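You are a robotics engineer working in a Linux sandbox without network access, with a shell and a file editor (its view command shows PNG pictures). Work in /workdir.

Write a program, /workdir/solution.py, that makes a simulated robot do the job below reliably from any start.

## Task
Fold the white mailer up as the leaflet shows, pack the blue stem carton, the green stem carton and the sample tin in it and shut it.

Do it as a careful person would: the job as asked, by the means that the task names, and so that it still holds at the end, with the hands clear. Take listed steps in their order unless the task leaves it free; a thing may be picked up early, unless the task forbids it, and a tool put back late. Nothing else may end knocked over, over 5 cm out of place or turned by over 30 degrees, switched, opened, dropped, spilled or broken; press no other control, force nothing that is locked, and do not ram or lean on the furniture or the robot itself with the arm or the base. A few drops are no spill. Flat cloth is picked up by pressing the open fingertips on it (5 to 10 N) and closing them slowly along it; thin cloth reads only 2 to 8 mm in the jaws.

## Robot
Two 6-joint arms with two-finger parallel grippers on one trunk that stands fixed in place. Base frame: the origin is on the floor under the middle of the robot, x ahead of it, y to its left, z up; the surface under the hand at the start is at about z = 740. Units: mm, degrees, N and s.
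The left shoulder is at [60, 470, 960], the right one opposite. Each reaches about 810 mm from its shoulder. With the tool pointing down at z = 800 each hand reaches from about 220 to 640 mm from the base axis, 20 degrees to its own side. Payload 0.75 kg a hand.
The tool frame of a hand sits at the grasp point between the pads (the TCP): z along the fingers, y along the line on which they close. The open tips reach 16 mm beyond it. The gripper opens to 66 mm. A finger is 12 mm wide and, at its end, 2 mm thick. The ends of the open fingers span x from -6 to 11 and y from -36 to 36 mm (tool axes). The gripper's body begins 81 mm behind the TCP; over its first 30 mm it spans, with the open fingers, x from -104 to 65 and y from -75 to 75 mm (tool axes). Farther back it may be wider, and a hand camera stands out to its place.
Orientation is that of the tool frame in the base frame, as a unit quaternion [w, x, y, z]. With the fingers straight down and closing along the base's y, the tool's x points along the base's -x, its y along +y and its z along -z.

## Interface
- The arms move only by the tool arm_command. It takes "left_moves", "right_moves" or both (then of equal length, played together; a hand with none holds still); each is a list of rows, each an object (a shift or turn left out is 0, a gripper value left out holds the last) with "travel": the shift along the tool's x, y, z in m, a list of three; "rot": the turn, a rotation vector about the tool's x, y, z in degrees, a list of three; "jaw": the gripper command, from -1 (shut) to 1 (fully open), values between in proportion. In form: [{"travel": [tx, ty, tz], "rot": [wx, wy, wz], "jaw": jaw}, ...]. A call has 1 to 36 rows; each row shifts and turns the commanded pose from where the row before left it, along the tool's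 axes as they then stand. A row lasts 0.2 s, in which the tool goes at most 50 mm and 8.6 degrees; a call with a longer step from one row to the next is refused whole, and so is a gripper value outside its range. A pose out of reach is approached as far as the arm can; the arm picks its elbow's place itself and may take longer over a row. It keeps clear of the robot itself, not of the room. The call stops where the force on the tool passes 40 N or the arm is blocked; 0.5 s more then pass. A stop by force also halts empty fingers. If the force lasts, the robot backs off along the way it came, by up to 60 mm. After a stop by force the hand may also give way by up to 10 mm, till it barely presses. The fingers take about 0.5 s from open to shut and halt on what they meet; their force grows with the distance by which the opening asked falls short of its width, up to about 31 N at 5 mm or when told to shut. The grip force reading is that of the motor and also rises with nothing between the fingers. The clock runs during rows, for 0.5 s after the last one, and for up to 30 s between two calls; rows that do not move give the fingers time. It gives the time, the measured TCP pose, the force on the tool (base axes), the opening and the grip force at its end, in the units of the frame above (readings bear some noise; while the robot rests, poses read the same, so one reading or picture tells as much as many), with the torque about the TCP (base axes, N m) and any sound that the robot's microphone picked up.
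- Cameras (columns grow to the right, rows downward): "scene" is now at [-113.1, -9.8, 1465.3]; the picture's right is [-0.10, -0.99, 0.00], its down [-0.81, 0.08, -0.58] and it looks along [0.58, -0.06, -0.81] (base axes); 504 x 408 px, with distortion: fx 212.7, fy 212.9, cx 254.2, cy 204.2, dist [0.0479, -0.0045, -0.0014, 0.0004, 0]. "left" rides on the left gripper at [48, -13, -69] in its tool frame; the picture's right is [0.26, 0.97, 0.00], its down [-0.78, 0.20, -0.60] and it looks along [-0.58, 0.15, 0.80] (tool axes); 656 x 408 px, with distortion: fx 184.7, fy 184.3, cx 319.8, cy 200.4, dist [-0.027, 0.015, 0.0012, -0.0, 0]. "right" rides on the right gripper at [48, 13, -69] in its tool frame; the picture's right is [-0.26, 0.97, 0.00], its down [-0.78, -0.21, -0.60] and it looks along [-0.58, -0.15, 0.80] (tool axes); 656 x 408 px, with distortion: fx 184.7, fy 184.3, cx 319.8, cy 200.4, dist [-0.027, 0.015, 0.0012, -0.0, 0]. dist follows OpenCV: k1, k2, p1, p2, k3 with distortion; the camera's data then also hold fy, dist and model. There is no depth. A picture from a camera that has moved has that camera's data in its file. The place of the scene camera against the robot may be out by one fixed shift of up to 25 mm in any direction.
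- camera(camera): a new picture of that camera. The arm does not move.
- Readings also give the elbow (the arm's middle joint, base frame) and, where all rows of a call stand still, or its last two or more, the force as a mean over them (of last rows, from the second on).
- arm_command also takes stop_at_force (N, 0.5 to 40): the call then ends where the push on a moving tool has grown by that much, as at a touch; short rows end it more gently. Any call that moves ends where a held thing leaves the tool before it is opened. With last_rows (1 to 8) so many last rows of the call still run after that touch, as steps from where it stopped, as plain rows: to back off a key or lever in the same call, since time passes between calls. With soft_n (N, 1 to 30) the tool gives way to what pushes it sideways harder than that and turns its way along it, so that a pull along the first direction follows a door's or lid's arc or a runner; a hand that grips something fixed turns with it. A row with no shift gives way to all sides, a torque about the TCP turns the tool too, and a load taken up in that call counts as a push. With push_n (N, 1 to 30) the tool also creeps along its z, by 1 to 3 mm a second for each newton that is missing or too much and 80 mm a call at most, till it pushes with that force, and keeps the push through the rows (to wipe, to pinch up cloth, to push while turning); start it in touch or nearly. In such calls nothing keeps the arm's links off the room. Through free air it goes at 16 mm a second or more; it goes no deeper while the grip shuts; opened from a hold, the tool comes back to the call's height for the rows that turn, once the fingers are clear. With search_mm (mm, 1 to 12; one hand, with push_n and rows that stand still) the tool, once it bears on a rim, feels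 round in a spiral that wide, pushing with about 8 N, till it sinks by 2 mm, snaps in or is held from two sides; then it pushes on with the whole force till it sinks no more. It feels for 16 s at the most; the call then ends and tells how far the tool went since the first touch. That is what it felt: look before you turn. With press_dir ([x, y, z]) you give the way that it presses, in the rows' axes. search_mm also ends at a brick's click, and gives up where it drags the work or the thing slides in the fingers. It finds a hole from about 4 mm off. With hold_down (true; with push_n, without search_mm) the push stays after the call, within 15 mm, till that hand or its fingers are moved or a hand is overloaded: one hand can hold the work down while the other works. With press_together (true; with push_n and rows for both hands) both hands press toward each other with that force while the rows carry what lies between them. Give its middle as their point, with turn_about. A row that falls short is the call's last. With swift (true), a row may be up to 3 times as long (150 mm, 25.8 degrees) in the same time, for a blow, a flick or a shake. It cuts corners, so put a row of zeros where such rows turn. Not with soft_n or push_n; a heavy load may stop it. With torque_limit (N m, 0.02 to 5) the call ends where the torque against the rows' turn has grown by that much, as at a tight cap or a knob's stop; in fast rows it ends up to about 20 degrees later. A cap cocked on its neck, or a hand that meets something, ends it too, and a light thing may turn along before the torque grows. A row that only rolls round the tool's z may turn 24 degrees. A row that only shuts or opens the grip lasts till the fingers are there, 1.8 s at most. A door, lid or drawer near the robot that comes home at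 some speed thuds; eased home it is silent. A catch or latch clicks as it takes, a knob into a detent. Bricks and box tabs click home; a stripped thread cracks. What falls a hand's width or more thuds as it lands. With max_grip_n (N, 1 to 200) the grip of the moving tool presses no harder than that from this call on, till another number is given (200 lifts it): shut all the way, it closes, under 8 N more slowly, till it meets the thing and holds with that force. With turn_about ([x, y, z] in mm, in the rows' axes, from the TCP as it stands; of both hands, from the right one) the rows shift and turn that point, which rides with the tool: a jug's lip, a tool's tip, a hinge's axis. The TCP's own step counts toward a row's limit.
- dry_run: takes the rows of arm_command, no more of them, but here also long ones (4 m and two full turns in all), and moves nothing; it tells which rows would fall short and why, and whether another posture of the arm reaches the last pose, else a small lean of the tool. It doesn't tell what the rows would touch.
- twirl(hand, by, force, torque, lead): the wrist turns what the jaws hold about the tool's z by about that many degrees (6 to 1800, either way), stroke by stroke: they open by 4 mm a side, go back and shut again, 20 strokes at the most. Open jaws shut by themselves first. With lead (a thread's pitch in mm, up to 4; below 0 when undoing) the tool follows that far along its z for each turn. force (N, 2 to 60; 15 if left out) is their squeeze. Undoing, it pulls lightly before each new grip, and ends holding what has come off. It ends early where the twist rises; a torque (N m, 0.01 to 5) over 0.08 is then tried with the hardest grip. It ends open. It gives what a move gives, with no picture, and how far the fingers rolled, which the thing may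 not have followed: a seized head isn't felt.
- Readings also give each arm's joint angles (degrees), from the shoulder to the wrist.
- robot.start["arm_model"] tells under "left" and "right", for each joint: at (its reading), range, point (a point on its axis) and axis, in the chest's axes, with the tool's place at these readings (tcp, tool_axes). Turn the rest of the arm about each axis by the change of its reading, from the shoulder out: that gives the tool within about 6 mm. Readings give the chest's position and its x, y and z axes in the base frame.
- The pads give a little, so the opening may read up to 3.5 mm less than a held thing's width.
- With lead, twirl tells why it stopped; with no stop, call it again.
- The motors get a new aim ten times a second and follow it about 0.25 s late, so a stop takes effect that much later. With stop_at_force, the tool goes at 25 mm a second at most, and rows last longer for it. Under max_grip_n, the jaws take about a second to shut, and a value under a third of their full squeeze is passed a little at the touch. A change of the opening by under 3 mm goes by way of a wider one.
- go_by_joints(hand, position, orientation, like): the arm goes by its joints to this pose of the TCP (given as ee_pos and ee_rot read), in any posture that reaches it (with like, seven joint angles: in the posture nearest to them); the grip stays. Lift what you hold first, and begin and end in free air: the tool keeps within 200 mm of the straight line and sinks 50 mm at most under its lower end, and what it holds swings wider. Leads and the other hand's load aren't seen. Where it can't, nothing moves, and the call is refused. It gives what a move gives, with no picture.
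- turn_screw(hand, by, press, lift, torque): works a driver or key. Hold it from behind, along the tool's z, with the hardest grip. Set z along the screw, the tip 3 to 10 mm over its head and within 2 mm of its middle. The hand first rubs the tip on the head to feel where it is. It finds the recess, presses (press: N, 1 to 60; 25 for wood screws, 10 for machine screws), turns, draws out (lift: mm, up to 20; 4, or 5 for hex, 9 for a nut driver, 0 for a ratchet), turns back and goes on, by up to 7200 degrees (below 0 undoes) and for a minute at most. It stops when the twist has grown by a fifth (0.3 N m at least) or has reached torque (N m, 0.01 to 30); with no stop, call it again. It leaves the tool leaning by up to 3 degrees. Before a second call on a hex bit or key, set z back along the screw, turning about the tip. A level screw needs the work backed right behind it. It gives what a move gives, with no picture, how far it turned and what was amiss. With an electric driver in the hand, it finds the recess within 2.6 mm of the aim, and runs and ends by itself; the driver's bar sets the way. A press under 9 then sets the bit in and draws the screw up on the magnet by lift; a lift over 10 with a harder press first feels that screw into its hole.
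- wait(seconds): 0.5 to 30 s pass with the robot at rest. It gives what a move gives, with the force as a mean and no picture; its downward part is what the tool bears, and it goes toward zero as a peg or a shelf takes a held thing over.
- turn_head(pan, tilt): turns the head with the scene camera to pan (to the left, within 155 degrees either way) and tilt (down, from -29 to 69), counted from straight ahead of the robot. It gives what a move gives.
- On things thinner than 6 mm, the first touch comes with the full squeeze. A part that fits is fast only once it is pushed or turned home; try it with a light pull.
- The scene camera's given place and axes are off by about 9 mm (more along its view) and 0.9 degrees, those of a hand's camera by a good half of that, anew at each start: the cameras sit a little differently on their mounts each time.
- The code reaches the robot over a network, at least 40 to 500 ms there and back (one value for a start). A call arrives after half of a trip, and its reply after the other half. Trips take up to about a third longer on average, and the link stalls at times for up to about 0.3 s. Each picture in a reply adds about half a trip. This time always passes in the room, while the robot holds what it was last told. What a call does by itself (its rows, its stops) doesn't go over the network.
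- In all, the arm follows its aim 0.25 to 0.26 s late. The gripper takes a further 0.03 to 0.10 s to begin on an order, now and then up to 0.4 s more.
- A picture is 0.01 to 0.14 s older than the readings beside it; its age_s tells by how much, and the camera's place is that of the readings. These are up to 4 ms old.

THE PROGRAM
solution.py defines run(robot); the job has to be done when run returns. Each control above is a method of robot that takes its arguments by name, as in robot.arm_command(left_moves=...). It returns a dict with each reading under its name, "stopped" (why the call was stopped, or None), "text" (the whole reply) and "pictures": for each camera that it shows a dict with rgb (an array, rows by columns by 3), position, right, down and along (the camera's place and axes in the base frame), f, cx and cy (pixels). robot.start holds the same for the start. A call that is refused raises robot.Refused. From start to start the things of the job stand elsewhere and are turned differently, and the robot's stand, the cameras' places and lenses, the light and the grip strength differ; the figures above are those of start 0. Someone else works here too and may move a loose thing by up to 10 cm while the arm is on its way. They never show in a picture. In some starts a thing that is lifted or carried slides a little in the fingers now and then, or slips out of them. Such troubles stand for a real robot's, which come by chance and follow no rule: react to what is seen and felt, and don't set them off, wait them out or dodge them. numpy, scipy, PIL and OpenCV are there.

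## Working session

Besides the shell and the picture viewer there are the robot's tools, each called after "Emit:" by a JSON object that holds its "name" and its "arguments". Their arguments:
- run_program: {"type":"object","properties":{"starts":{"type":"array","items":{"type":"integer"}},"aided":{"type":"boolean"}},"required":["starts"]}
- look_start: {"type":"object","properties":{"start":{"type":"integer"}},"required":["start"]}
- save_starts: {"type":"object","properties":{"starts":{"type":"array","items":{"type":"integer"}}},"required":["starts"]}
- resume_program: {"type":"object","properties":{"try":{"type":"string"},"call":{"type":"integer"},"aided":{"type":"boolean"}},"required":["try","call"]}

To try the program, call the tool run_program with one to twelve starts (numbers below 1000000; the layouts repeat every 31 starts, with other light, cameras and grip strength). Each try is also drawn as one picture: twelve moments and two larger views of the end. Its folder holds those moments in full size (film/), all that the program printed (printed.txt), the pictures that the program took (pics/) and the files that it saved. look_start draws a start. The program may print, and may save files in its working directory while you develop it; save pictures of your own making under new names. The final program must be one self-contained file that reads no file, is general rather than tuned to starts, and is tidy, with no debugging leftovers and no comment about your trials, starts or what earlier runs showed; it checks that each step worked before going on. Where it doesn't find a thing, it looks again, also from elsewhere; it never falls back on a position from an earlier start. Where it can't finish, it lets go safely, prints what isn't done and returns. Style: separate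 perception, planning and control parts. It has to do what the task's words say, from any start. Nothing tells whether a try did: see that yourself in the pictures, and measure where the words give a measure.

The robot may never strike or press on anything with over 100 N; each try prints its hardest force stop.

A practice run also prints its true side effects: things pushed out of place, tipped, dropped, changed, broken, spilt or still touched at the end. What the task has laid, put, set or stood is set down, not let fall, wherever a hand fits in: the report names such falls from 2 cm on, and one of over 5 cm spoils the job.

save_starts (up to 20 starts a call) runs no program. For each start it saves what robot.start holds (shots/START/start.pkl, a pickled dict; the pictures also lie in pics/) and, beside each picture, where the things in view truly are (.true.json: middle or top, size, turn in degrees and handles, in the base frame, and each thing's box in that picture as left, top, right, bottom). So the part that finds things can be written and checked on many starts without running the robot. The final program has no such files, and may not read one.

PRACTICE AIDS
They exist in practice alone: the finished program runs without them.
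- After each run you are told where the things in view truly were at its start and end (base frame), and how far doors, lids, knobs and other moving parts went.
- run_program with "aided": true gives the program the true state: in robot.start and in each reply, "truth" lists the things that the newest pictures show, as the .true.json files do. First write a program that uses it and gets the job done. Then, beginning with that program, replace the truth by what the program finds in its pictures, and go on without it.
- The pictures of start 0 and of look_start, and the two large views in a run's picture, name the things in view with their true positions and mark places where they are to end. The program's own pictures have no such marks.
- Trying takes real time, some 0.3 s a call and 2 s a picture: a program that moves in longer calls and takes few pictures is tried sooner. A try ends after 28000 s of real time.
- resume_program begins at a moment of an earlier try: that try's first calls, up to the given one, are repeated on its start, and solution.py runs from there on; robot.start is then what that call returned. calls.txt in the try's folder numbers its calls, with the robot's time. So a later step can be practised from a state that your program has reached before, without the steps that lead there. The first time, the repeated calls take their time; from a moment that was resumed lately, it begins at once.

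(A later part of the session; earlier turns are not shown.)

```bash
cd /workdir; cat dev/dv.py dev/steps.py
```

```text
"""dev harness: loads src/*.py as module `sol`, logs calls, keeps checkpoints"""
import sys,glob,types,pickle,os,time,numpy as np
np.set_printoptions(suppress=True,linewidth=200,precision=2)
sol=types.ModuleType('sol');sys.modules['sol']=sol
for f in sorted(glob.glob('/workdir/src/*.py')): exec(compile(open(f).read(),f,'exec'),sol.__dict__)
globals().update({k:v for k,v in sol.__dict__.items() if not k.startswith('__')})
def load(p):
    out=[];f=open(p,'rb')
    while True:
        try: out.append(pickle.load(f))
        except EOFError: return out
class Log:
    def __init__(s,robot,n=0):
        s.r=robot; s.start=robot.start; s.Refused=robot.Refused; s.f=open('log.pkl','wb'); pickle.dump(('start',{},robot.start),s.f); s.last=robot.start; s.n=n; s.truth={}; s.w=None; s.fresh=set()
    def note(s,name,**k):
        pickle.dump(('note',dict(name=name,n=s.n,**k),None),s.f); s.f.flush()
    def __getattr__(s,n):
        def f(**k):
            r=getattr(s.r,n)(**k); s.n+=1; pickle.dump((n,dict(k,n=s.n),r),s.f); s.f.flush()
            if 'left_ee_pos' in r: s.last=r
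            if r.get('stopped'): P('STOP',s.n,r['stopped'][:95])
            for l in r['text'].split('\n'):
                if n!='camera' and not l.startswith(('time','left_','right_','chest','head','stop','left joints','right joints')): P('  >>',s.n,l)
            if r.get('truth'):
                s.fresh={t['name'] for t in r['truth']}; s.truth.update({t['name']:t for t in r['truth']})
            return r
        return f
_out=None
def P(*a):
    global _out
    if _out is None: _out=open('out.txt','w')
    def f(x):
        if isinstance(x,dict): return '{'+', '.join(f'{short(k)} {v:.1f}' if isinstance(v,(float,int)) else f'{k} {v}' for k,v in x.items() if not isinstance(v,(float,int)) or abs(v)>.25)+'}'
        if isinstance(x,float): return f'{x:.2f}'
        return x
    print(*map(f,a),file=_out,flush=True)
def short(k): return k.replace('left ','L').replace('right ','R').replace('front ear','fe').replace('back ear','be')
TN={'front':'front wall','back':'back wall','lid':'lid','tuck':'tuck flap'}
for s_ in HANDS: TN.update({f'{s_} front ear':f'{s_} front ear',f'{s_} back ear':f'{s_} back ear',f'{s_} wing':f'{s_} lid wing',f'{s_} outer':f'{s_} outer wall',f'{s_} top':f'{s_} wall top',f'{s_} inner':f'{s_} inner wall'})
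def true_state(T,only=None):
    m={}
    if 'white mailer' in T:
        t=T['white mailer'];m.update(x=t['centre'][0],y=t['centre'][1],yaw=t['yaw'],dz=t['centre'][2]-741.5 if t['centre'][2]>742 else 0,tilt=t['tilt'])
    for k,n in TN.items():
        n='white mailer '+n
        if n in T and (only is None or n in only): m[k]=T[n]['now']
    return m
def tell(w,label=''):
    r=w.robot;P(r.n,label,'t',r.last['time'],true_state(r.truth,r.fresh))
    r.note('state',label=label,truth=true_state(r.truth),mailer=dict(w.mailer or {}),arms={h:(a.model,a.joints,a.opening) for h,a in w.hands.arms.items()})
def tips(w,*hs):
    B=inverse(w.mailer.frame)
    for h in hs or HANDS: P('    ',h,'tip',(B@w.hands[h].pose)[:3,3].round(1),'goal',(B@w.hands[h].goal_pose)[:3,3].round(1),'F',(B[:3,:3]@w.robot.last[h+'_contact_force']).round(),'w',w.hands[h].opening)
def save(w,label=''):
    r=w.robot;w.robot=w.hands.robot=None
    os.makedirs('/workdir/ck',exist_ok=True) if os.access('/workdir',os.W_OK) else 0
    pickle.dump((w,r.n,r.truth,r.last['time']),open(f'ck_{r.n}.pkl','wb'));w.robot=w.hands.robot=r;P('CHECKPOINT',label,os.path.basename(os.getcwd()),r.n)
def begin(robot,ck=None):
    sol.print=P
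    if ck is None: w=sol.Workplace(Log(robot))
    else:
        w,n,T,t=pickle.load(open(f'/workdir/runs/{ck[0]}/ck_{ck[1]}.pkl','rb'));w.robot=w.hands.robot=Log(robot,n);w.robot.truth=T
        if 'left_ee_pos' in robot.start:
            j=w.hands['right'].joints;w.hands.take(robot.start);P('resumed',t,robot.start['time'],abs(j-w.hands['right'].joints).max())
    return w
_view=sol.Workplace.view
def view(self,camera,*a,**k):
    v=_view(self,camera,*a,**k);r=self.robot
    r.note('view',cam=camera,camera=v.camera,spread=v.spread,truth=true_state(r.truth),fresh=true_state(r.truth,r.fresh),mailer=dict(self.mailer or {}),arms={h:(a.model,a.joints,a.opening) for h,a in self.hands.arms.items()});return v
sol.Workplace.view=view

_take=sol.Hands.take
def take(self,reply):
    r=_take(self,reply)
    if hasattr(self.robot,'note'): self.robot.note('servo',truth=true_state(self.robot.truth),d={h:(a.goal.copy(),a.aim.copy(),a.way.copy(),a.joints.copy(),a.push.copy(),a.opening) for h,a in self.arms.items()})
    return r
sol.Hands.take=take

# ---- clearance helpers
from scipy.spatial import ConvexHull
def planes(b): return np.unique(ConvexHull(b).equations.round(5),axis=0)
def sdf(b,p): e=planes(b); return (p@e[:,:3].T+e[:,3]).max(1)
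def dense(b,n=7):
    s=np.linspace(0,1,n)[:,None,None,None]; return (s*b[:,None]+(1-s)*b[None]).reshape(-1,3)
PP={}
for i_,(n_,p_) in enumerate(PANELS.items()):
    lo,hi=p_.outline.min(0),p_.outline.max(0); g=cuboid(np.arange(lo[0],hi[0],3),np.arange(lo[1],hi[1],3),[0])
    PP[n_]=np.r_[g[p_.outside_by(g)<0],EDGES.points[EDGES.panel==i_]]
BN=['f-','f+','r-','r+','rail','wrist','mount','cam','fore','upper']
PLATFORM=cuboid((-300,200),(-700,700),(600,833))
def clear(w,state,mailer=None,lim=8):
    """state {hand:(pose,opening)}"""
    out=[];bl={}
    for h in HANDS:
        a=w.hands[h]
        if h in state:
            j=a.model.posture(state[h][0])
            if j is None: out.append(f'{h} UNREACHABLE'); continue
            if a.model.margin(j)<8 or abs(j[4])<12: out.append(f'{h} joints {j.round()}')
            bl[h]=a.model.blocks(j,state[h][1])
        else: bl[h]=a.model.blocks(a.joints,a.opening)
    for h in bl:
        if h not in state: continue
        for n,b in zip(BN[:9],bl[h]):
            if n[0]!='f' or n=='fore':
                if b[:,2].min()-TABLE_Z<lim: out.append(f'{h[0]}.{n}-table {b[:,2].min()-TABLE_Z:.0f}')
            d=sdf(PLATFORM,dense(b)).min()
            if d<lim+8: out.append(f'{h[0]}.{n}-platform {d:.0f}')
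            for pn,f in (mailer or w.mailer).panel_frames().items():
                d=sdf(b,apply(f,PP[pn])).min()-1.5
                if d<(lim if n[:2] not in('f-','f+') else 2): out.append(f'{h[0]}.{n}-{short(pn)} {d:.0f}')
    if len(bl)==2:
        d=min((min(sdf(a,dense(b)).min(),sdf(b,dense(a)).min()),m,n) for m,a in zip(BN[:9],bl['left']) for n,b in zip(BN[:9],bl['right']))
        if d[0]<25: out.append(f'l.{d[1]}-r.{d[2]} {d[0]:.0f}')
    return '; '.join(out)
def truth(w,*names):
    t=true_state(w.robot.truth,w.robot.fresh); return {short(k):t.get(k,'?') for k in names}
def mir(h,T): return T if h=='right' else np.diag((-1,1,1,1.))@T@np.diag((1,-1,1,1.))
def fin(p,R,op,toward): return pose(np.array(p,float)-R[:,1]*np.sign(R[:,1]@toward)*op/2-R[:,0]*np.clip(R[:,0]@toward*30,-1,1)*4.9,R)
def ftip(w,h,toward):
    T=inverse(w.mailer.frame)@w.hands[h].pose; return (T[:3,3]+T[:3,1]*np.sign(T[:3,1]@toward)*w.hands[h].opening/2+T[:3,0]*np.clip(T[:3,0]@toward*10,-1,1)*4.9).round(1)
def sync(w):
    t=true_state(w.robot.truth); w.mailer=w.mailer.changed({k:v for k,v in t.items() if k in CREASES})
STEP=[0]; DRY=[]
def trace(self,hand,path,name,**o):
    n=STEP[0] or len(path); out=[]
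    ch=[name]; pu=np.broadcast_to(o.pop('push',(0,0,0)),(len(path),3))
    op=o.pop('opening',None)
    while PANELS[ch[-1]].parent!='floor': ch.append(PANELS[ch[-1]].parent)
    for i in range(0,len(path),n):
        ok=self.hands.move(hand,*path[i:i+n],push=pu[i:i+n],opening=op[i:i+n] if np.ndim(op) else op,**o); t=true_state(self.robot.truth,self.robot.fresh); a=self.hands[hand]
        out.append(' '.join(f'{t[k]:.0f}' if k in t else '?' for k in ch)+(f' T{t["tilt"]}' if t['tilt'] else '')+' e'+str((self.mailer.frame[:3,:3].T@(a.pose-a.goal_pose)[:3,3]).round().astype(int)).replace(' ',',').replace(',,',',').replace('[,','['))
        if not ok: break
    P(self.robot.n,'/'.join(map(short,ch)),' | '.join(out),'@',t['x'],t['y'],t['yaw'],t['tilt'])
sol.Workplace.trace=trace
def look(self,*cams,names=()):
    views=[self.view(c) for c in cams]; sync(self); t=true_state(self.robot.truth)
    off=self.__dict__.setdefault('off',{k:self.mailer[k]-t[k] for k in('x','y','yaw')})
    g=self.mailer.changed({k:t[k]+off[k] for k in off})
    f=Fit(views,g,{'x':2,'y':2,'yaw':1},(5,3,2,2)); self.mailer=f.mailer; P(self.robot.n,'look',f.agreement,self.mailer)
if not hasattr(sol.Workplace,'look'): sol.Workplace.look=look
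_play=sol.Hands.play
def play(self,joint_paths,*a,**k):
    msg=set()
    for h,p in joint_paths.items():
        p=np.array([self[h].goal]+list(p))
        if abs(np.diff(p,axis=0)).max()>9: msg.add(f'{h} joint step {abs(np.diff(p,axis=0)).max(0).round()} pitch {abs(p[:,4]).min():.0f}')
        if p[:,2].min()<-42: msg.add(f'{h} far {p[:,2].min():.0f}')
    if msg: P('  !!',self.robot.n+1,*msg)
    return _play(self,joint_paths,*a,**k)
sol.Hands.play=play
def main(f):
    def run(robot):
        try: f(robot)
        except Exception as e:
            import traceback; P('EXC',repr(e),[f'{os.path.basename(t.filename)}:{t.lineno}' for t in traceback.extract_tb(e.__traceback__)])
    return run
from dv import *
def creep(w,h,path,name):
    H=w.hands; out=[]
    for T in path:
        H.move(h,T,pace=1,push=-12*UP)
        for k in range(5):
            e=H[h].pose[2,3]-T[2,3]; out.append(f"{true_state(w.robot.truth)[name]:.0f}/{e:.0f}")
            if e<4: break
            H.rest(1)
        out.append('|')
    P(w.robot.n,*out)
def over_back(w,top):
    H=w.hands; M=w.mailer; B=M.frame
    def hook(b,l,gap=13,depth=36):
        m=M.changed({'back':b,'lid':l}); R=B[:3,:3]@leaning('right',np.interp(b,(40,90),(58,32)),np.interp(b,(40,90),(-24,0)))
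        return pose(apply(m.panel_frames()['tuck'],(48,279.2,-1.5))+R[:,2]*depth+B[:3,1]*gap,R)
    b=M['back']
    w.approach('right',shifted(hook(b,0,26),60*B[:3,0]+30*UP),0)
    H.move('right',hook(b,0,26),hook(b,0))
    path=[hook(a,(a-b)/5) for a in angles_between(b,90,15)[1:]]
    path+=[touching(M.changed({'back':b,'lid':l}),n,(10,54+r),leaning('right',22,20)) for b,l,n,r in ((115,8,'tuck',180),(124,8,'lid',150),(134,6,'lid',110),(141,3,'lid',75),(143,0,'back',56))]
    STEP[0]=0; w.trace('right',path,'tuck',pace=7,push=[0*UP]*(len(path)-4)+[-UP,-2*UP,-4*UP,-6*UP])
    creep(w,'right',[touching(M.changed({'back':a}),'back',(10,110),leaning('right',22,20)) for a in angles_between(147,top)],'back')
    H.rest(4); w.view('scene'); P(truth(w,'back','lid','front','left back ear')); tips(w,'right')
    STEP[0]=0; w.trace('right',path[::-1][:6],'tuck',pace=15)
    g=H['right'].goal_pose; H.move('right',shifted(g,-60*g[:3,2])); w.look('right','scene')
def over_front(w,top):
    H=w.hands; M=w.mailer; B=M.frame; R=leaning('right',12,-50)
    def arc(A): return [touching(M.changed({'front':a}),'front',(-42,-108),R) for a in A]
    def force(A): return [folding_force(M.changed({'front':a}),'front','front',(-42,-108))*np.interp(a,(60,100,135,150),(0,1,1.2,1.3)) for a in A]
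    T=arc([M['front']-8])[0]; w.approach('right',shifted(T,100*UP),0); H.move('right',T)
    STEP[0]=6; A=angles_between(M['front'],140); STEP[0]=0; w.trace('right',arc(A),'left front ear',pace=3,push=force(A)); creep(w,'right',arc(angles_between(145,top)),'front')
    H.rest(4); P(truth(w,'front','left front ear','right front ear')); tips(w,'right'); STEP[0]=0
    w.trace('right',arc(angles_between(top,80)),'front',pace=6)
    w.withdraw('right',110); w.look('right','scene')
def ear(w,h,wall):
    H=w.hands; s,top,L={'back':(1,141,((50,5,152),(48,-6,160),(46,-17,155))),'front':(-1,150,((38,10,170),(42,-5,185),(25,0,180)))}[wall]
    ear=f'{h} {wall} ear'; M=w.mailer; B=M.frame; spot=(123*SIDE[h],s*80)
    def st(a): return M.changed({ear:a,wall:np.interp(a,(M[ear],40,90,148),(M[wall],93,89,80))})
    def arc(A): return [touching(st(a),ear,spot,leaning(h,*[np.interp(a,(0,90,148),v) for v in np.transpose(L)])) for a in A]
    def force(A): return [folding_force(st(a),ear,ear,spot)*np.clip(a/100,0,1.4) for a in A]
    T=arc([M[ear]-14])[0]; T0=shifted(T,-70*T[:3,2])
    w.approach(h,T0,0); H.move(h,T)
    P(clear(w,{h:(arc([top])[0],0)},st(top),4))
    STEP[0]=7; A=angles_between(M[ear],top)
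    w.trace(h,arc(A),ear,pace=4,push=force(A)); H.rest(4)
    STEP[0]=0; w.trace(h,arc(angles_between(top,65)),ear,pace=6)
    g=H[h].goal_pose; H.move(h,shifted(g,-90*g[:3,2])); H.grip(h,66); w.look(h,OTHER[h])
def lift_side(w,h):
    H=w.hands; STEP[0]=0
    w.lift_edge(h,f'{h} outer',(220*SIDE[h],0),leaning(h,12.4,0,270),70,8)
    H.move(h,shifted(H[h].goal_pose,50*UP+25*SIDE[h]*w.mailer.frame[:3,0])); w.look(h,'scene')
def roll(w,h,only_raise=False):
    H=w.hands; M=w.mailer; o=M[f'{h} outer']; out=SIDE[h]*M.frame[:3,0]; inner=f'{h} inner'; other='left' if h=='right' else 'right'
    def hook(o,gap): return fingertip_at(apply(M.changed({f'{h} outer':o}).panel_frames()[inner],(220*SIDE[h],0,-1.5))+gap*out-22*UP,rolling(M,h,o,0)[0][:3,:3]@turn(SIDE[h]*UP*np.interp(o,(30,60),(15,0))),66,-out)
    w.approach(h,shifted(hook(o,12),70*UP),66); H.move(h,hook(o,12))
    STEP[0]=0; w.trace(h,[hook(a,1) for a in angles_between(o,75,12)]+[rolling(M,h,90,10)[0]],inner,pace=5)
    if only_raise:
        w.trace(h,[rolling(M,h,90,30)[0]],inner,pace=5); H.rest(3); w.trace(h,[hook(70,1),hook(48,8)],inner); w.withdraw(h,150); w.look(h,other); return
    for hem in (30,50,70,90,110,130,150,165,180):
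        T,op=rolling(M,h,90,hem)
        F=folding_force(M.changed({f'{h} outer':90,f'{h} top':hem/2,inner:hem/2}),inner,inner,(204*SIDE[h],0))*(1 if hem<=90 else UP)
        w.trace(h,[T],inner,pace=3,push=F,opening=[op])
        if hem in(30,110,165): P('    ',truth(w,'front','back',f'{h} front ear',f'{h} back ear'))
    H.close_gently(h,0); H.rest(3); w.view(other); P(truth(w,f'{h} outer',f'{h} top',inner,'front','back')); tips(w)
    H.grip(h,66); w.withdraw(h,130); H.grip(h,66); w.look('right','left','scene')
def repush(w,h,wall,to=97):
    H=w.hands; M=w.mailer
    if wall=='front': name,spot,R=wall,(55*SIDE[h],-110),leaning(h,30,0,180)
    else: name,spot,R='lid',(62*SIDE[h],215),leaning(h,42,10,180)
    def at(a,gap=0):
        f=M.changed({wall:a}).panel_frames()[name]; return pose(apply(f,(*spot,-1.5-gap)),M.frame[:3,:3]@R)
    g=4 if wall=='front' else 8
    T=at(M[wall],g+8); w.approach(h,shifted(T,-60*T[:3,2]),0); H.move(h,T); STEP[0]=0
    w.trace(h,[at(a,g) for a in angles_between(M[wall],to)],name,pace=6); H.rest(1)
    w.trace(h,[at(80,g+8),shifted(T,-60*T[:3,2])],name,pace=8)
```

```bash
cd /workdir; cat src/00_head.py src/10_card.py src/20_arm.py
```

```text
"""Fold the white mailer, pack two stem cartons and a tin in it, and shut it.

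The file has five parts: models (the card and the arms), perception, control,
planning, and the job itself.  Lengths are in mm, angles in degrees, forces in N.
"""
import copy
import functools
import re

import cv2
import numpy as np
from scipy.ndimage import gaussian_filter, gaussian_filter1d, map_coordinates
from scipy.spatial import ConvexHull
from scipy.spatial.transform import Rotation

TABLE_Z = 740.0
STAND_X, STAND_Z = 200.0, 833.0  # the upper front edge of the robot's own stand
HANDS = ("left", "right")
OTHER = {"left": "right", "right": "left"}
X_AXIS, Y_AXIS, UP = np.eye(3)
RAD = np.pi / 180


class StepFailed(Exception):
    """A step of the job could not be done."""


def unit(v):
    v = np.asarray(v, float)
    return v / np.maximum(np.linalg.norm(v, axis=-1, keepdims=True), 1e-9)


def turn(vector):
    """Rotation matrix of a rotation vector in degrees."""
    return cv2.Rodrigues(np.asarray(vector, float) * RAD)[0]


def turn_vector(matrix):
    return Rotation.from_matrix(matrix).as_rotvec() / RAD


def pose(position=(0, 0, 0), rotation=np.eye(3)):
    result = np.eye(4)
    result[:3, :3], result[:3, 3] = rotation, position
    return result


def inverse(frame):
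    return pose(-frame[:3, 3] @ frame[:3, :3], frame[:3, :3].T)


def apply(frame, points):
    return np.asarray(points, float) @ frame[:3, :3].T + frame[:3, 3]


def nudged(frame, step):
    """The frame shifted by step[:3] and turned in place by step[3:]."""
    return pose(frame[:3, 3] + step[:3], turn(step[3:]) @ frame[:3, :3])


def difference(frame, other):
    """The step that nudges `other` onto `frame`."""
    return np.r_[frame[:3, 3] - other[:3, 3], turn_vector(frame[:3, :3] @ other[:3, :3].T)]


def shifted(frame, shift):
    return pose(frame[:3, 3] + shift, frame[:3, :3])


def heading(angle):
    return np.array([np.cos(angle * RAD), np.sin(angle * RAD), 0.0])


def wrapped(angle, period=360.0):
    return (angle + period / 2) % period - period / 2


def cuboid(xs, ys, zs):
    return np.array([(x, y, z) for x in xs for y in ys for z in zs], float)


def filled(block, count):
    """Points on the lines between all corners of a block."""
    share = np.linspace(0, 1, count)[:, None, None, None]
    return np.unique((share * block[:, None] + (1 - share) * block[None]).reshape(-1, 3).round(3), axis=0)
# ======================================================================
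# Models: the mailer
# ======================================================================
# The mailer's frame lies in the middle of its floor: x to the right, y toward
# the lid, z up.  Outlines and creases are given on the flat blank.

HALF_THICK = 1.5
FLOOR_X, FLOOR_Y, WALL = 88.3, 54.0, 63.0
EAR_X, INNER_X, LID_X = 84.8, 81.6, 77.0
LID_LENGTH, TUCK_LENGTH, INNER_LENGTH = 105.3, 57.0, 61.8
CREASE_STRENGTH = 1.8  # N mm of torque for each mm of a crease
SIDE = {"left": -1, "right": 1}


class Panel:
    """A rigid panel that turns about its crease with its parent; 90 is folded."""

    def __init__(self, parent, pivot, axis, outline):
        self.parent = parent
        self.pivot, self.axis = np.r_[pivot, 0.0], np.r_[axis, 0.0]
        outline = np.array(outline, float)
        anticlockwise = cv2.contourArea(outline.astype(np.float32), True) > 0
        self.outline = outline if anticlockwise else outline[::-1]
        hull = cv2.convexHull(self.outline.astype(np.float32))[:, 0].astype(float)
        self.normals = unit(np.roll(hull, -1, 0) - hull)[:, ::-1] * (1, -1)
        self.offsets = (self.normals * hull).sum(1)

    def outside_by(self, points):
        return (points[..., :2] @ self.normals.T - self.offsets).max(-1)


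def build_panels():
    def both_halves(half):
        return half + [(-x, y) for x, y in reversed(half)]

    lid_y = FLOOR_Y + WALL
    tuck_y = lid_y + LID_LENGTH
    panels = {
        "floor": Panel(None, (0, 0), (0, 0), both_halves([(FLOOR_X, -FLOOR_Y), (FLOOR_X, FLOOR_Y)])),
        "front": Panel("floor", (0, -FLOOR_Y), (-1, 0), both_halves(
            [(3.5, -107), (8.5, -111), (10.5, -117), (EAR_X, -117), (EAR_X, -FLOOR_Y)])),
        "back": Panel("floor", (0, FLOOR_Y), (1, 0), both_halves([(EAR_X, FLOOR_Y), (EAR_X, lid_y)])),
        "lid": Panel("back", (0, lid_y), (1, 0), both_halves([(LID_X, lid_y), (LID_X, tuck_y)])),
        "tuck": Panel("lid", (0, tuck_y), (1, 0), both_halves(
            [(73, tuck_y), (72.3, 262), (65.6, 273.6), (55, 279.2)])),
    }
    ear = [(EAR_X, 57.2), (131, 57.2), (135.1, 61), (135.1, 99.2), (110, 113.7), (EAR_X, 115.3)]
    wing = [(LID_X, 119), (88, 121.7), (100, 127.9), (111, 137.1), (122, 150.3), (131.2, 164),
            (131.2, 196.8), (LID_X, 215.4)]
    strips = [("outer", "floor", FLOOR_X, 55.6, 151.5, 55.6), ("top", "outer", 151.5, 51.8, 158.2, 51.6),
              ("inner", "top", 158.2, 51.6, 220.0, 48.7)]
    for side, sign in SIDE.items():
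        axis = (0, -sign)
        for wall, way in (("front", -1), ("back", 1)):
            panels[f"{side} {wall} ear"] = Panel(wall, (sign * EAR_X, 0), axis, np.multiply(ear, (sign, way)))
        panels[f"{side} wing"] = Panel("lid", (sign * LID_X, 0), axis, np.multiply(wing, (sign, 1)))
        for name, parent, x0, y0, x1, y1 in strips:
            outline = np.multiply([(x0, -y0), (x1, -y1), (x1, y1), (x0, y0)], (sign, 1))
            parent = parent if parent == "floor" else f"{side} {parent}"
            panels[f"{side} {name}"] = Panel(parent, (sign * x0, 0), axis, outline)
    return panels


PANELS = build_panels()
SLOTS = [np.array([(-2.3, -11.2), (-2.3, 11.2), (2.3, 11.2), (2.3, -11.2)]) + (x, y)
         for x in (-81.9, 81.9) for y in (-28.4, 28.4)]
PLACE = ("x", "y", "z", "roll", "pitch", "yaw")
CREASES = tuple(PANELS)[1:]
FREEDOMS = PLACE + CREASES


class Mailer(dict):
    """Where the mailer lies and how far each of its creases is folded."""

    def __init__(self, values=()):
        super().__init__(dict.fromkeys(FREEDOMS, 0.0), z=TABLE_Z + HALF_THICK)
        self.update(values)

    def changed(self, values):
        return Mailer({**self, **values})

    @property
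    def frame(self):
        rotation = turn((self["roll"], self["pitch"], 0)) @ turn(UP * self["yaw"])
        return pose((self["x"], self["y"], self["z"]), rotation)

    def panel_frames(self):
        """For each panel, the map from the flat blank to the world."""
        frames = {"floor": self.frame}
        for name in CREASES:
            panel = PANELS[name]
            rotation = turn(panel.axis * self[name])
            frames[name] = frames[panel.parent] @ pose(panel.pivot - rotation @ panel.pivot, rotation)
        return frames
# ======================================================================
# Models: the arms
# ======================================================================
# A hand's pose is that of its tool frame moved to the middle of the fingertips.

JOINT_AXES = np.array([UP, Y_AXIS, Y_AXIS, X_AXIS, Y_AXIS, X_AXIS])
LINKS = np.array([(0, 0, 0), (59.55, 0, 300), (200, 0, 0), (100, 0, 0), (69.74, 0, 0), (130, 0, 0)], float)
JOINT_RANGE = np.array([(-170, 170), (-100, 69), (-78, 86), (-170, 170), (-102, 123), (-172, 172)], float)
FLANGE_TO_TOOL = turn(Y_AXIS * 90)
TOOL_TO_TIP = pose((3.0, 0.0, 16.0))
FULL_OPENING = 66.0

FINGER_WEDGE = np.array([(x * half, y, z) for half, ys, z in ((4.9, (0, 1.5), 0), (18, (0, 22), -55))
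                         for x in (-1, 1) for y in ys], float)
FINGER_ROOT = cuboid((-18, 26), (0, 29), (-97, -52))
HAND_BODY = [cuboid((-26, 32), (-75, 75), (-128, -97)), cuboid((-25, 25), (-30, 30), (-216, -128)),
             cuboid((-107, -25), (-24, 24), (-145, -97)), cuboid((35, 62), (-28, 28), (-112, -80))]


def finger_blocks(opening):
    """Convex blocks of both fingers, in the hand's frame."""
    return [(block + (0, opening / 2, 0)) * (1, side, 1)
            for block in (FINGER_WEDGE, FINGER_ROOT) for side in (-1, 1)]


class ArmModel:
    """Kinematics of one arm, as its motors read it and as it truly is."""

    # Joint offsets, shift and lean of the base, link lengths, shift and turn of the camera.
    ERROR_SPREAD = np.array([1.5, 1.5, 1.5, 3, 1.5, 1.5, 3, 3, 3, .5, .5, 1, 1, 5, 5, 5, .5, .5, .5])

    def __init__(self, shoulder, camera_mount):
        self.shoulder = np.array(shoulder, float)
        self.camera_mount = camera_mount
        self.errors = np.zeros(len(self.ERROR_SPREAD))

    def chain(self, joints, errors=None):
        """The hand's pose, and a point on each joint's axis with the axis."""
        errors = self.errors if errors is None else errors
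        point, rotation = self.shoulder + errors[6:9], turn((errors[9], errors[10], 0))
        stretch = (1, 1 + errors[11] / 306, 1 + errors[12] / 200, 1, 1, 1)
        points, axes = [], []
        for axis, link, angle, scale in zip(JOINT_AXES, LINKS, joints + errors[:6], stretch):
            points.append(point)
            axes.append(rotation @ axis)
            rotation = rotation @ turn(axis * angle)
            point = point + rotation @ link * scale
        return pose(point, rotation @ FLANGE_TO_TOOL) @ TOOL_TO_TIP, np.array(points), np.array(axes)

    def hand(self, joints, errors=None):
        return self.chain(joints, errors)[0]

    def tool_as_read(self, joints):
        return self.hand(joints, 0 * self.errors) @ inverse(TOOL_TO_TIP)

    def mount(self, errors=None):
        return nudged(self.camera_mount, (self.errors if errors is None else errors)[13:])

    def camera(self, joints, errors=None):
        return self.hand(joints, errors) @ self.mount(errors)

    def jacobian(self, joints, errors=None):
        hand, points, axes = self.chain(joints, errors)
        return hand, np.r_[np.cross(axes, hand[:3, 3] - points).T * RAD, axes.T]

    def solve(self, target, joints, errors=None):
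        """Joints near the given ones that put the hand at the target, or None."""
        for _ in range(40):
            hand, jacobian = self.jacobian(joints, errors)
            miss = difference(target, hand)
            if np.abs(miss).max() < 0.01:
                return joints
            step = np.linalg.solve(jacobian.T @ jacobian + 1e-4 * np.eye(6), jacobian.T @ miss)
            joints = joints + step * min(1, 20 / np.abs(step).max())
        return None

    def posture(self, target):
        """The elbow-up joints for a hand pose, or None where it is out of reach."""
        flange = target[:3, :3] @ FLANGE_TO_TOOL.T
        wrist = (target @ inverse(TOOL_TO_TIP))[:3, 3] - flange @ LINKS[4:].sum(0) - self.shoulder
        upper, fore, span = np.linalg.norm(LINKS[1]), LINKS[2:4, 0].sum(), np.linalg.norm(wrist)
        if not 150 < span < upper + fore:
            return None
        rise = np.arcsin(wrist[2] / span)
        upper_rise = rise + np.arccos((upper ** 2 + span ** 2 - fore ** 2) / (2 * upper * span))
        fore_rise = rise - np.arccos((fore ** 2 + span ** 2 - upper ** 2) / (2 * fore * span))
        waist = np.arctan2(wrist[1], wrist[0]) / RAD
        shoulder = (np.arctan2(LINKS[1, 2], LINKS[1, 0]) - upper_rise) / RAD
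        rest = (turn(UP * waist) @ turn(-Y_AXIS * fore_rise / RAD)).T @ flange
        wrist_joints = np.array([np.arctan2(rest[1, 0], -rest[2, 0]), np.arccos(np.clip(rest[0, 0], -1, 1)),
                                 np.arctan2(rest[0, 1], rest[0, 2])]) / RAD
        if abs(wrist_joints[0]) > 115:
            wrist_joints = wrapped(wrist_joints * (1, -1, 1) + (180, 0, 180))
        joints = self.solve(target, np.r_[waist, shoulder, -fore_rise / RAD - shoulder, wrist_joints] - self.errors[:6])
        return joints if joints is not None and self.margin(joints) >= 0 else None

    @staticmethod
    def margin(joints):
        """How far the joints are from the ends of their ranges."""
        return min((joints - JOINT_RANGE[:, 0]).min(), (JOINT_RANGE[:, 1] - joints).min())

    def joint_path(self, route, shift, angle):
        """Postures along a route on which each joint turns evenly, in steps of at most this shift and angle."""
        path = [route[0]]
        for start, end in zip(route, route[1:]):
            poses = [self.hand(joints) for joints in np.linspace(start, end, 9)]
            steps = np.array(list(map(difference, poses[1:], poses))).reshape(-1, 2, 3)
            path += list(np.linspace(start, end, int(8 * (np.linalg.norm(steps, axis=2) / (shift, angle)).max()) + 2)[1:])
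        return path

    def weight_torques(self, joints):
        """Torque (N m) of the arm's own weight about each joint."""
        hand, points, axes = self.chain(joints)
        masses = [(1, 0.8, 0.3 * points[1] + 0.7 * points[2]), (2, 0.8, (points[2] + points[3]) / 2),
                  (3, 0.32, (points[3] + points[4]) / 2), (4, 0.41, (points[4] + 2 * points[5]) / 3),
                  (5, 0.7, apply(hand, (-21, 0, -108)))]
        torques = np.zeros(6)
        for joint, mass, centre in masses:
            moments = np.cross(centre - points[:joint + 1], -UP * mass * 0.00981)
            torques[:joint + 1] += (moments * axes[:joint + 1]).sum(1)
        return torques

    def blocks(self, joints, opening):
        """Convex blocks of the fingers, the hand and the arm, in the world."""
        hand, points, _ = self.chain(joints)
        ball = 40 * np.r_[np.eye(3), -np.eye(3), unit(cuboid((-1, 1), (-1, 1), (-1, 1)))]
        limbs = [np.r_[points[2] + ball, points[4] + ball], np.r_[points[1] + 1.8 * ball, points[2] + 1.8 * ball]]
        return [apply(hand, block) for block in finger_blocks(opening) + HAND_BODY] + limbs
```

```bash
cd /workdir; cat src/40_control.py src/50_plan.py
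```

```text
# ======================================================================
# Control: soft arms that follow paths of the true fingertips
# ======================================================================

JOINT_STIFFNESS = np.array([4.0, 4.6, 4.0, 0.8, 1.5, 0.5])  # N m per degree
FINEST_STEP = np.array([0.06, 0.1, 0.15, 0.3, 0.25, 0.5])  # degrees
TRIM_RANGE = np.array([10.0, 20.0, 5.0, 2.0, 2.0, 2.0])  # degrees of travel over which a trim fades
FINEST_JAW_STEP = 3.2
ROWS_PER_CALL = 36
FAST, STEADY, SLOW = 36.0, 12.0, 5.0  # mm per row


def reported_tool(reply, hand):
    w, x, y, z = reply[f"{hand}_ee_rot"]
    return pose(reply[f"{hand}_ee_pos"], Rotation.from_quat((x, y, z, w)).as_matrix())


def jaw_command(opening):
    return float(np.clip(2 * opening / FULL_OPENING - 1, -1, 1))


class Arm:
    """One arm's readings and commands; it aims ahead of the sag and friction of its joints."""

    def __init__(self, hand, start):
        self.name = hand
        shoulder = np.add(start["chest position"], start["arm_model"][hand]["point"][1])
        mount = inverse(reported_tool(start, hand) @ TOOL_TO_TIP) @ reported_camera(start["pictures"][hand])
        self.model = ArmModel(shoulder, mount)
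        self.mirror = np.sign(start["arm_model"][hand]["axis"][0][2])
        # How far each joint rests beyond its aim after it went down (first row) or up.
        self.lag_table = np.array([(0.18, 0.0, 0.55, 0.4, 0.45, 0.3), (-0.18, 0.5, -0.3, -0.2, -0.15, -0.3)])
        self.lag_samples = []
        self.read(start)
        self.restart()

    def read(self, reply):
        waist, shoulder, _, elbow, roll, pitch, twist = reply[f"{self.name}_joint angles"]
        joints = np.array([waist * self.mirror, shoulder, elbow - 90, roll * self.mirror, pitch, twist * self.mirror])
        hand, jacobian = self.model.jacobian(joints, 0 * self.model.errors)
        miss = difference(reported_tool(reply, self.name) @ TOOL_TO_TIP, hand)
        self.joints = joints + np.linalg.solve(jacobian.T @ jacobian + 4 * np.eye(6), jacobian.T @ miss)
        self.opening = reply[f"{self.name}_grip_width"]

    def restart(self):
        """Take the measured pose as the commanded one, as the robot does after a stop."""
        self.aim, self.goal = self.joints.copy(), self.joints.copy()
        self.way, self.push, self.trim = np.zeros(6), np.zeros(3), np.zeros((2, 6))

    @property
    def pose(self):
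        return self.model.hand(self.joints)

    @property
    def goal_pose(self):
        return self.model.hand(self.goal)

    def lifting_lag(self, joints):
        return np.array([0, 0.25 * self.model.weight_torques(joints)[1], 0, 0, 0, 0])

    def learn_lag(self):
        """Refine the lag table after a move through free air."""
        lag = self.joints - self.aim - self.lifting_lag(self.joints) * (self.way < 0)
        self.lag_samples = self.lag_samples or [self.lag_table.copy()] * 2
        self.lag_samples.append(np.where([self.way < -0.99, self.way > 0.99], lag, np.nan))
        middle = np.nanmedian(self.lag_samples, 0)
        self.lag_table = np.nanmean(np.clip(self.lag_samples, middle - 0.5, middle + 0.5), 0)

    def correction(self):
        """The command row that takes out what the last move through free air has missed."""
        wanted = self.goal
        jacobian = self.model.jacobian(wanted)[1] * np.repeat((1.0, 0.5), 3)[:, None]
        miss = np.linalg.solve(jacobian.T @ jacobian + 2 * np.eye(6), jacobian.T @ jacobian @ (self.joints - wanted))
        self.trim += np.where([self.way < -0.99, self.way > 0.99], miss, 0)
        self.goal = np.where(np.abs(miss) > FINEST_STEP, wanted + miss, wanted)
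        return self.row_to(self.aim_for(wanted, self.push))

    def aim_for(self, joints, push):
        """The aim that brings the arm to these joints while it pushes with a force."""
        self.way = np.clip(self.way + (joints - self.goal) / 0.08, -1, 1)
        self.trim *= np.exp(-np.abs(joints - self.goal) / TRIM_RANGE)
        down, up = self.lag_table + self.trim + (self.lifting_lag(joints), np.zeros(6))
        lag = (up + down) / 2 + self.way * (up - down) / 2
        torques = self.model.jacobian(joints)[1][:3].T @ push / RAD / 1000
        self.goal, self.push = joints, push
        return np.clip(joints - lag + torques / JOINT_STIFFNESS, *JOINT_RANGE.T)

    def rows_needed(self, aim):
        step = difference(self.model.tool_as_read(aim), self.model.tool_as_read(self.aim))
        return int(max(np.linalg.norm(step[:3]) / 46, np.linalg.norm(step[3:]) / 8)) + 1

    def row_to(self, aim):
        """A command row, with the aim that it ends at."""
        step = inverse(self.model.tool_as_read(self.aim)) @ self.model.tool_as_read(aim)
        self.aim = aim
        return {"travel": (step[:3, 3] / 1000).tolist(), "rot": turn_vector(step[:3, :3]).tolist()}, aim

    def still_row(self, **orders):
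        return orders, self.aim


class Hands:
    """Moves one hand or both along straight lines between poses."""

    def __init__(self, robot):
        self.robot = robot
        self.arms = {hand: Arm(hand, robot.start) for hand in HANDS}
        self.heard = []

    def __getitem__(self, hand):
        return self.arms[hand]

    def take(self, reply):
        for arm in self.arms.values():
            arm.read(reply)
        return reply

    def send(self, rows, **options):
        """Play rows for one hand or both.  Card that slides out of the jaws is no reason to give up."""
        done, count = 0, len(next(iter(rows.values())))
        while done < count:
            moves = {f"{hand}_moves": [row for row, _ in part[done:done + ROWS_PER_CALL]] for hand, part in rows.items()}
            stopped = self.take(self.robot.arm_command(**moves, **options))["stopped"]
            if not stopped:
                done += ROWS_PER_CALL
            elif "held thing" in stopped:
                done += int(re.search(r"row (\d+)", stopped)[1])
                aims = {hand: part[done - 1][1] for hand, part in rows.items()}
                aims.update({hand: self[hand].aim for hand in HANDS if hand not in rows})
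                for _ in range(3):
                    if all(self.aim_at(hand, aim) for hand, aim in aims.items()):
                        break
            else:
                for arm in self.arms.values():
                    arm.restart()
                raise StepFailed("a hand met more force than it may")
        return True

    def aim_at(self, hand, aim):
        """An absolute command, which makes the commanded pose known."""
        arm = self[hand]
        tool = arm.model.tool_as_read(aim)
        x, y, z, w = Rotation.from_matrix(tool[:3, :3]).as_quat().tolist()
        waist, shoulder, elbow, roll, pitch, twist = (aim * (arm.mirror, 1, 1, arm.mirror, 1, arm.mirror)).tolist()
        return not self.take(self.robot.go_by_joints(hand=hand, position=tool[:3, 3].tolist(), orientation=[w, x, y, z],
                                                     like=[waist, shoulder, 0, elbow + 90, roll, pitch, twist]))["stopped"]

    def play(self, joint_paths, pushes=None, opening=None, **options):
        """Lead the hands through their lists of joints, with one opening or with one for each step."""
        rows = {hand: [] for hand in joint_paths}
        steps = list(zip(*joint_paths.values()))
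        openings, ordered = np.broadcast_to(np.array(opening, float), len(steps)), np.inf
        for index, together in enumerate(steps):
            push = np.zeros(3) if pushes is None else pushes[index]
            aims = {hand: self[hand].aim_for(joints, push) for hand, joints in zip(rows, together)}
            count = max(self[hand].rows_needed(aim) for hand, aim in aims.items())
            for hand, aim in aims.items():
                rows[hand] += map(self[hand].row_to, np.linspace(self[hand].aim, aim, count + 1)[1:])
            if abs(openings[index] - ordered) > FINEST_JAW_STEP:
                ordered = openings[index]
                for hand in rows:
                    rows[hand][-count][0]["jaw"] = jaw_command(ordered)
        return self.send(rows, **options)

    def follow(self, paths, pace=STEADY, push=(0, 0, 0), opening=None, **options):
        """Lead the hands through their lists of poses; push and opening are given once or for each pose."""
        joint_paths = {hand: [self[hand].goal] for hand in paths}
        waypoints = list(zip(*paths.values()))
        first = self[next(iter(paths))]
        pushes, arrivals = [first.push], [0]
        for targets, force in zip(waypoints, np.broadcast_to(push, (len(waypoints), 3))):
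            starts = [self[hand].model.hand(joint_paths[hand][-1]) for hand in paths]
            steps = [difference(target, start) for target, start in zip(targets, starts)]
            count = int(max(max(np.linalg.norm(step[:3]) / pace, np.linalg.norm(step[3:]) / 4.5) for step in steps)) + 1
            pushes += [pushes[-1] + (force - pushes[-1]) * min(1, index / min(count, 3)) for index in range(1, count + 1)]
            arrivals.append(arrivals[-1] + count)
            for hand, start, step in zip(paths, starts, steps):
                for index in range(1, count + 1):
                    joints = self[hand].model.solve(nudged(start, step * index / count), joint_paths[hand][-1])
                    if joints is None or ArmModel.margin(joints) < -1:
                        raise StepFailed(f"the {hand} hand cannot reach that far")
                    joint_paths[hand].append(joints)
        if np.ndim(opening):
            opening = np.interp(np.arange(1, len(pushes)), arrivals, np.r_[first.opening, opening])
        return self.play({hand: path[1:] for hand, path in joint_paths.items()}, pushes[1:], opening, **options)

    def move(self, hand, *poses, **options):
        return self.follow({hand: poses}, **options)

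    def swing(self, hand, route, opening=None):
        """Go through free air by way of the given postures."""
        self.play({hand: self[hand].model.joint_path(route, 28.0, 5.5)[1:] + [route[-1]] * 2}, opening=opening)
        self[hand].learn_lag()

    def settle(self, hand, tolerance=1.0, tries=3):
        """Correct a hand in free air until its fingertips are where they were sent."""
        arm = self[hand]
        for _ in range(tries):
            if np.linalg.norm(difference(arm.pose, arm.goal_pose)[:3]) > tolerance:
                self.send({hand: [arm.correction(), arm.still_row()]})

    def restart_at(self, hand, target):
        arm = self[hand]
        joints = arm.model.posture(target)
        way = np.sign(joints - arm.joints)
        self.aim_at(hand, joints)
        arm.restart()
        arm.aim, arm.way = joints, way

    def rest(self, seconds=0.5):
        return self.take(self.robot.wait(seconds=seconds))

    def grip(self, hand, opening, **options):
        return self.send({hand: [self[hand].still_row(jaw=jaw_command(opening)), self[hand].still_row()]}, **options)

    def close_gently(self, hand, opening):
        openings = np.linspace(self[hand].opening, opening, max(2, int(abs(self[hand].opening - opening) / 3.5) + 1))
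        return self.send({hand: [self[hand].still_row(jaw=jaw_command(value), travel=[0, 0, 1e-6]) for value in openings[1:]]})
# ======================================================================
# Planning
# ======================================================================


def attitude(along, camera_side):
    """The hand's rotation with the fingers along one direction and its camera toward another."""
    z = unit(along)
    y = unit(np.cross(z, camera_side))
    return np.c_[np.cross(y, z), y, z]


def parking_pose(hand):
    return pose((330, -SIDE[hand] * 400, TABLE_Z + 240), attitude(-UP, -X_AXIS))


def survey_poses(model, mailer, count=9):
    """Poses from which a hand's camera sees the flat blank, chosen to reveal the arm's errors."""
    middle = apply(mailer.frame, (0, 40, 0))
    outward = unit((middle - model.shoulder) * (1, 1, 0))
    sideways = np.cross(UP, outward)
    random = np.random.default_rng(0)
    options = []
    for _ in range(3000):
        lean, sway, twist, ahead, aside, height = random.uniform((-.4, -.8, -170, -130, -130, 70),
                                                                 (1.1, .8, 170, 100, 130, 160))
        rotation = attitude(lean * outward + sway * sideways - UP, -outward) @ turn(UP * twist)
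        target = pose(middle + ahead * outward + aside * sideways + height * UP, rotation)
        camera = target @ model.camera_mount
        sight = camera[:3, :3] @ unit((0, -0.25, 1))
        if sight[2] > -0.7 or sight @ unit(middle - camera[:3, 3]) < 0.93:
            continue
        joints = model.posture(target)
        if joints is not None and model.margin(joints) > 8 and joints[4] > 20 and (target[0, 3] > 340 or height > 130):
            effects = [difference(model.camera(joints, errors), camera)
                       for errors in model.errors + np.diag(ArmModel.ERROR_SPREAD) * 0.1]
            options.append((target, joints, np.array(effects) * 10 / np.repeat((0.5, 0.15), 3)))
        if len(options) == 80:
            break
    information, chosen = np.eye(len(ArmModel.ERROR_SPREAD)), []
    for _ in range(min(count, len(options))):
        gains = [np.linalg.slogdet(information + effects @ effects.T)[1] for _, _, effects in options]
        chosen.append(options.pop(int(np.argmax(gains))))
        information = information + chosen[-1][2] @ chosen[-1][2].T
    return [target for target, joints, _ in sorted(chosen, key=lambda option: option[1][5])]


def for_hand(hand, frame):
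    """A pose in the mailer's frame that was laid out for the right hand, for either hand."""
    return frame if hand == "right" else np.diag((-1.0, 1, 1, 1)) @ frame @ np.diag((1.0, -1, 1, 1))


def stance(hand, along, camera_side):
    """A hand's rotation in the mailer's frame, given as for the right hand."""
    return for_hand(hand, pose(rotation=attitude(along, camera_side)))[:3, :3]


@functools.cache
def finger_points(opening):
    """Points along the edges of both fingers, in the hand's frame."""
    return np.concatenate([filled(block, 20) for block in finger_blocks(opening)])


def touching(mailer, name, spot, rotation, face=-1, opening=0.0):
    """The hand's pose with the shut fingers, or one open one, against a panel's outer (-1) or inner face."""
    panel_frame = mailer.panel_frames()[name]
    rotation, normal = mailer.frame[:3, :3] @ rotation, panel_frame[:3, 2] * face
    hand = fingertip_at(apply(panel_frame, (*spot, 0)), rotation, opening, normal)
    points = finger_points(opening)
    points = apply(inverse(panel_frame) @ hand, points[points[:, 1] * (rotation[:, 1] @ normal) * opening >= 0])
    depth = (-face * points[PANELS[name].outside_by(points) < 0, 2]).max()
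    return shifted(hand, normal * (depth + HALF_THICK))


def folding_force(mailer, crease, name, spot):
    """The force at a spot of a panel that bends a crease on."""
    frames, hinge = mailer.panel_frames(), PANELS[crease]
    way = np.cross(frames[crease][:3, :3] @ hinge.axis, apply(frames[name], (*spot, 0)) - apply(frames[crease], hinge.pivot))
    return way / (way @ way) * CREASE_STRENGTH * np.ptp(hinge.outline @ hinge.axis[:2])


def angles_between(first, last, step=5.0):
    return np.linspace(first, last, int(abs(last - first) / step) + 2)


def edge_path(mailer, name, spot, rotation, angles, press, opening):
    """Poses in which the pad of the outer finger carries a panel's free edge along its arc."""
    outward = np.cross(UP, PANELS[name].axis)
    corner = np.array([-4.9 * np.clip(30 * rotation[2, 0], -1, 1), np.sign(rotation[:, 1] @ outward) * opening / 2, 0])
    rotation = mailer.frame[:3, :3] @ rotation
    edge = np.r_[spot, -HALF_THICK]
    corner[2] = np.clip(apply(mailer.panel_frames()[name], edge)[2] - TABLE_Z, 0, 12) / rotation[2, 2]
    frames = [mailer.changed({name: angle}).panel_frames()[name] for angle in angles]
    return [pose(apply(frame, edge - press * outward) - rotation @ corner, rotation) for frame in frames]


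def fingertip_at(point, rotation, opening, toward):
    """The hand's pose that puts the inner edge of the fingertip lying toward a direction at a point."""
    return pose(point - rotation[:, 1] * np.sign(rotation[:, 1] @ toward) * opening / 2, rotation)


def leaning(hand, tilt, toward=0.0, camera=180.0):
    """A hand's rotation in the mailer's frame; headings are given as for the right hand."""
    rotation = turn(np.cross(UP, heading(toward)) * tilt) @ attitude(-UP, heading(camera))
    return for_hand(hand, pose(rotation=rotation))[:3, :3]


def pressing(mailer, hand, spot, rotation, opening):
    """The hand's pose with its fingertips on the flat card; the spot is given as for the right hand."""
    lowest = (finger_points(opening) @ rotation[2]).min()
    return mailer.frame @ pose((SIDE[hand] * spot[0], spot[1], HALF_THICK - lowest), rotation)


def rolling(mailer, hand, outer, hem):
    """Pose and opening with one fingertip on the inner wall and the other behind the outer wall."""
    state = mailer.changed({f"{hand} outer": outer, f"{hand} top": hem / 2, f"{hand} inner": hem / 2})
    frame = inverse(mailer.frame) @ state.panel_frames()[f"{hand} inner"]
    tip = apply(frame, (SIDE[hand] * 204, -7, -HALF_THICK - np.interp(hem, (0, 90), (2, 1))))
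    tilt = np.interp(hem, (100, 170), (22, 0))
    opening = FULL_OPENING if hem < 90 else min(FULL_OPENING, (FLOOR_X + HALF_THICK - abs(tip[0])) / np.cos(tilt * RAD))
    return mailer.frame @ fingertip_at(tip, turn(X_AXIS * 11) @ leaning(hand, tilt, 0, np.interp(outer, (45, 90), (65, 90))), opening, -SIDE[hand] * X_AXIS), opening


@functools.cache
def panel_points(name):
    panel = PANELS[name]
    low, high = panel.outline.min(0) + 3, panel.outline.max(0)
    grid = cuboid(np.arange(low[0], high[0], 8), np.arange(low[1], high[1], 8), [0])
    return np.r_[grid[panel.outside_by(grid) < 0], outline_samples(panel.outline, 5)[0]]


@functools.cache
def hand_shape(opening):
    """Corners of a hand's blocks, their bounding planes, and where each block's planes begin."""
    blocks = finger_blocks(opening) + HAND_BODY
    planes = [np.unique(ConvexHull(block).equations.round(5), axis=0) for block in blocks]
    return (np.concatenate([filled(block, 3) for block in blocks]), np.concatenate(planes),
            np.cumsum([0] + [len(part) for part in planes[:-1]]))


class Surroundings:
    """What one hand has to keep clear of on its way: the mailer, the things, the other arm, table and stand."""

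    def __init__(self, arm, other, mailer, things):
        self.arm = arm
        card = [apply(frame, panel_points(name)) for name, frame in mailer.panel_frames().items()]
        blocks = other.model.blocks(other.joints, other.opening) + list(things)
        self.points = np.concatenate(card + [filled(block, 4) for block in blocks])

    def clearance(self, joints, opening):
        corners, planes, starts = hand_shape(round(opening))
        hand, pivots, _ = self.arm.model.chain(joints)
        gaps = np.maximum.reduceat(planes[:, :3] @ apply(inverse(hand), self.points).T + planes[:, 3:], starts)
        x, _, z = apply(hand, corners).T
        forearm, offsets = pivots[4] - pivots[2], self.points - pivots[2]
        offsets -= np.outer(np.clip(offsets @ forearm / (forearm @ forearm), 0, 1), forearm)
        return min(gaps.min(), z.min() - TABLE_Z, np.maximum(x - STAND_X, z - STAND_Z).min(),
                   np.linalg.norm(offsets, axis=1).min() - 40)

    def shortfall(self, route, opening):
        """By how much a route through the given postures comes too close; next to its ends it may come closer."""
        path = self.arm.model.joint_path(route, 12.0, 3.0)
        gaps = np.array([self.clearance(joints, opening) for joints in path])
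        steps = np.arange(len(path))
        return (np.minimum(np.minimum(gaps[0] + steps, gaps[-1] + steps[::-1]) - 3, 25) - gaps).max()

    def route(self, target, opening, detours):
        """Postures that lead to a pose: straight, or by the first detour that keeps clear."""
        model, best = self.arm.model, None
        for detour in [[]] + detours:
            route = [self.arm.goal] + [model.posture(place) for place in detour + [target]]
            if all(joints is not None for joints in route):
                shortfall = self.shortfall(route, opening)
                if best is None or shortfall < best[0]:
                    best = shortfall, route
                if shortfall <= 0:
                    break
        if best is None:
            raise StepFailed(f"the {self.arm.name} hand cannot reach that far")
        if best[0] > 0: print('   !! route short', self.arm.name, best[0], len(best[1]))
        return best[1]
```

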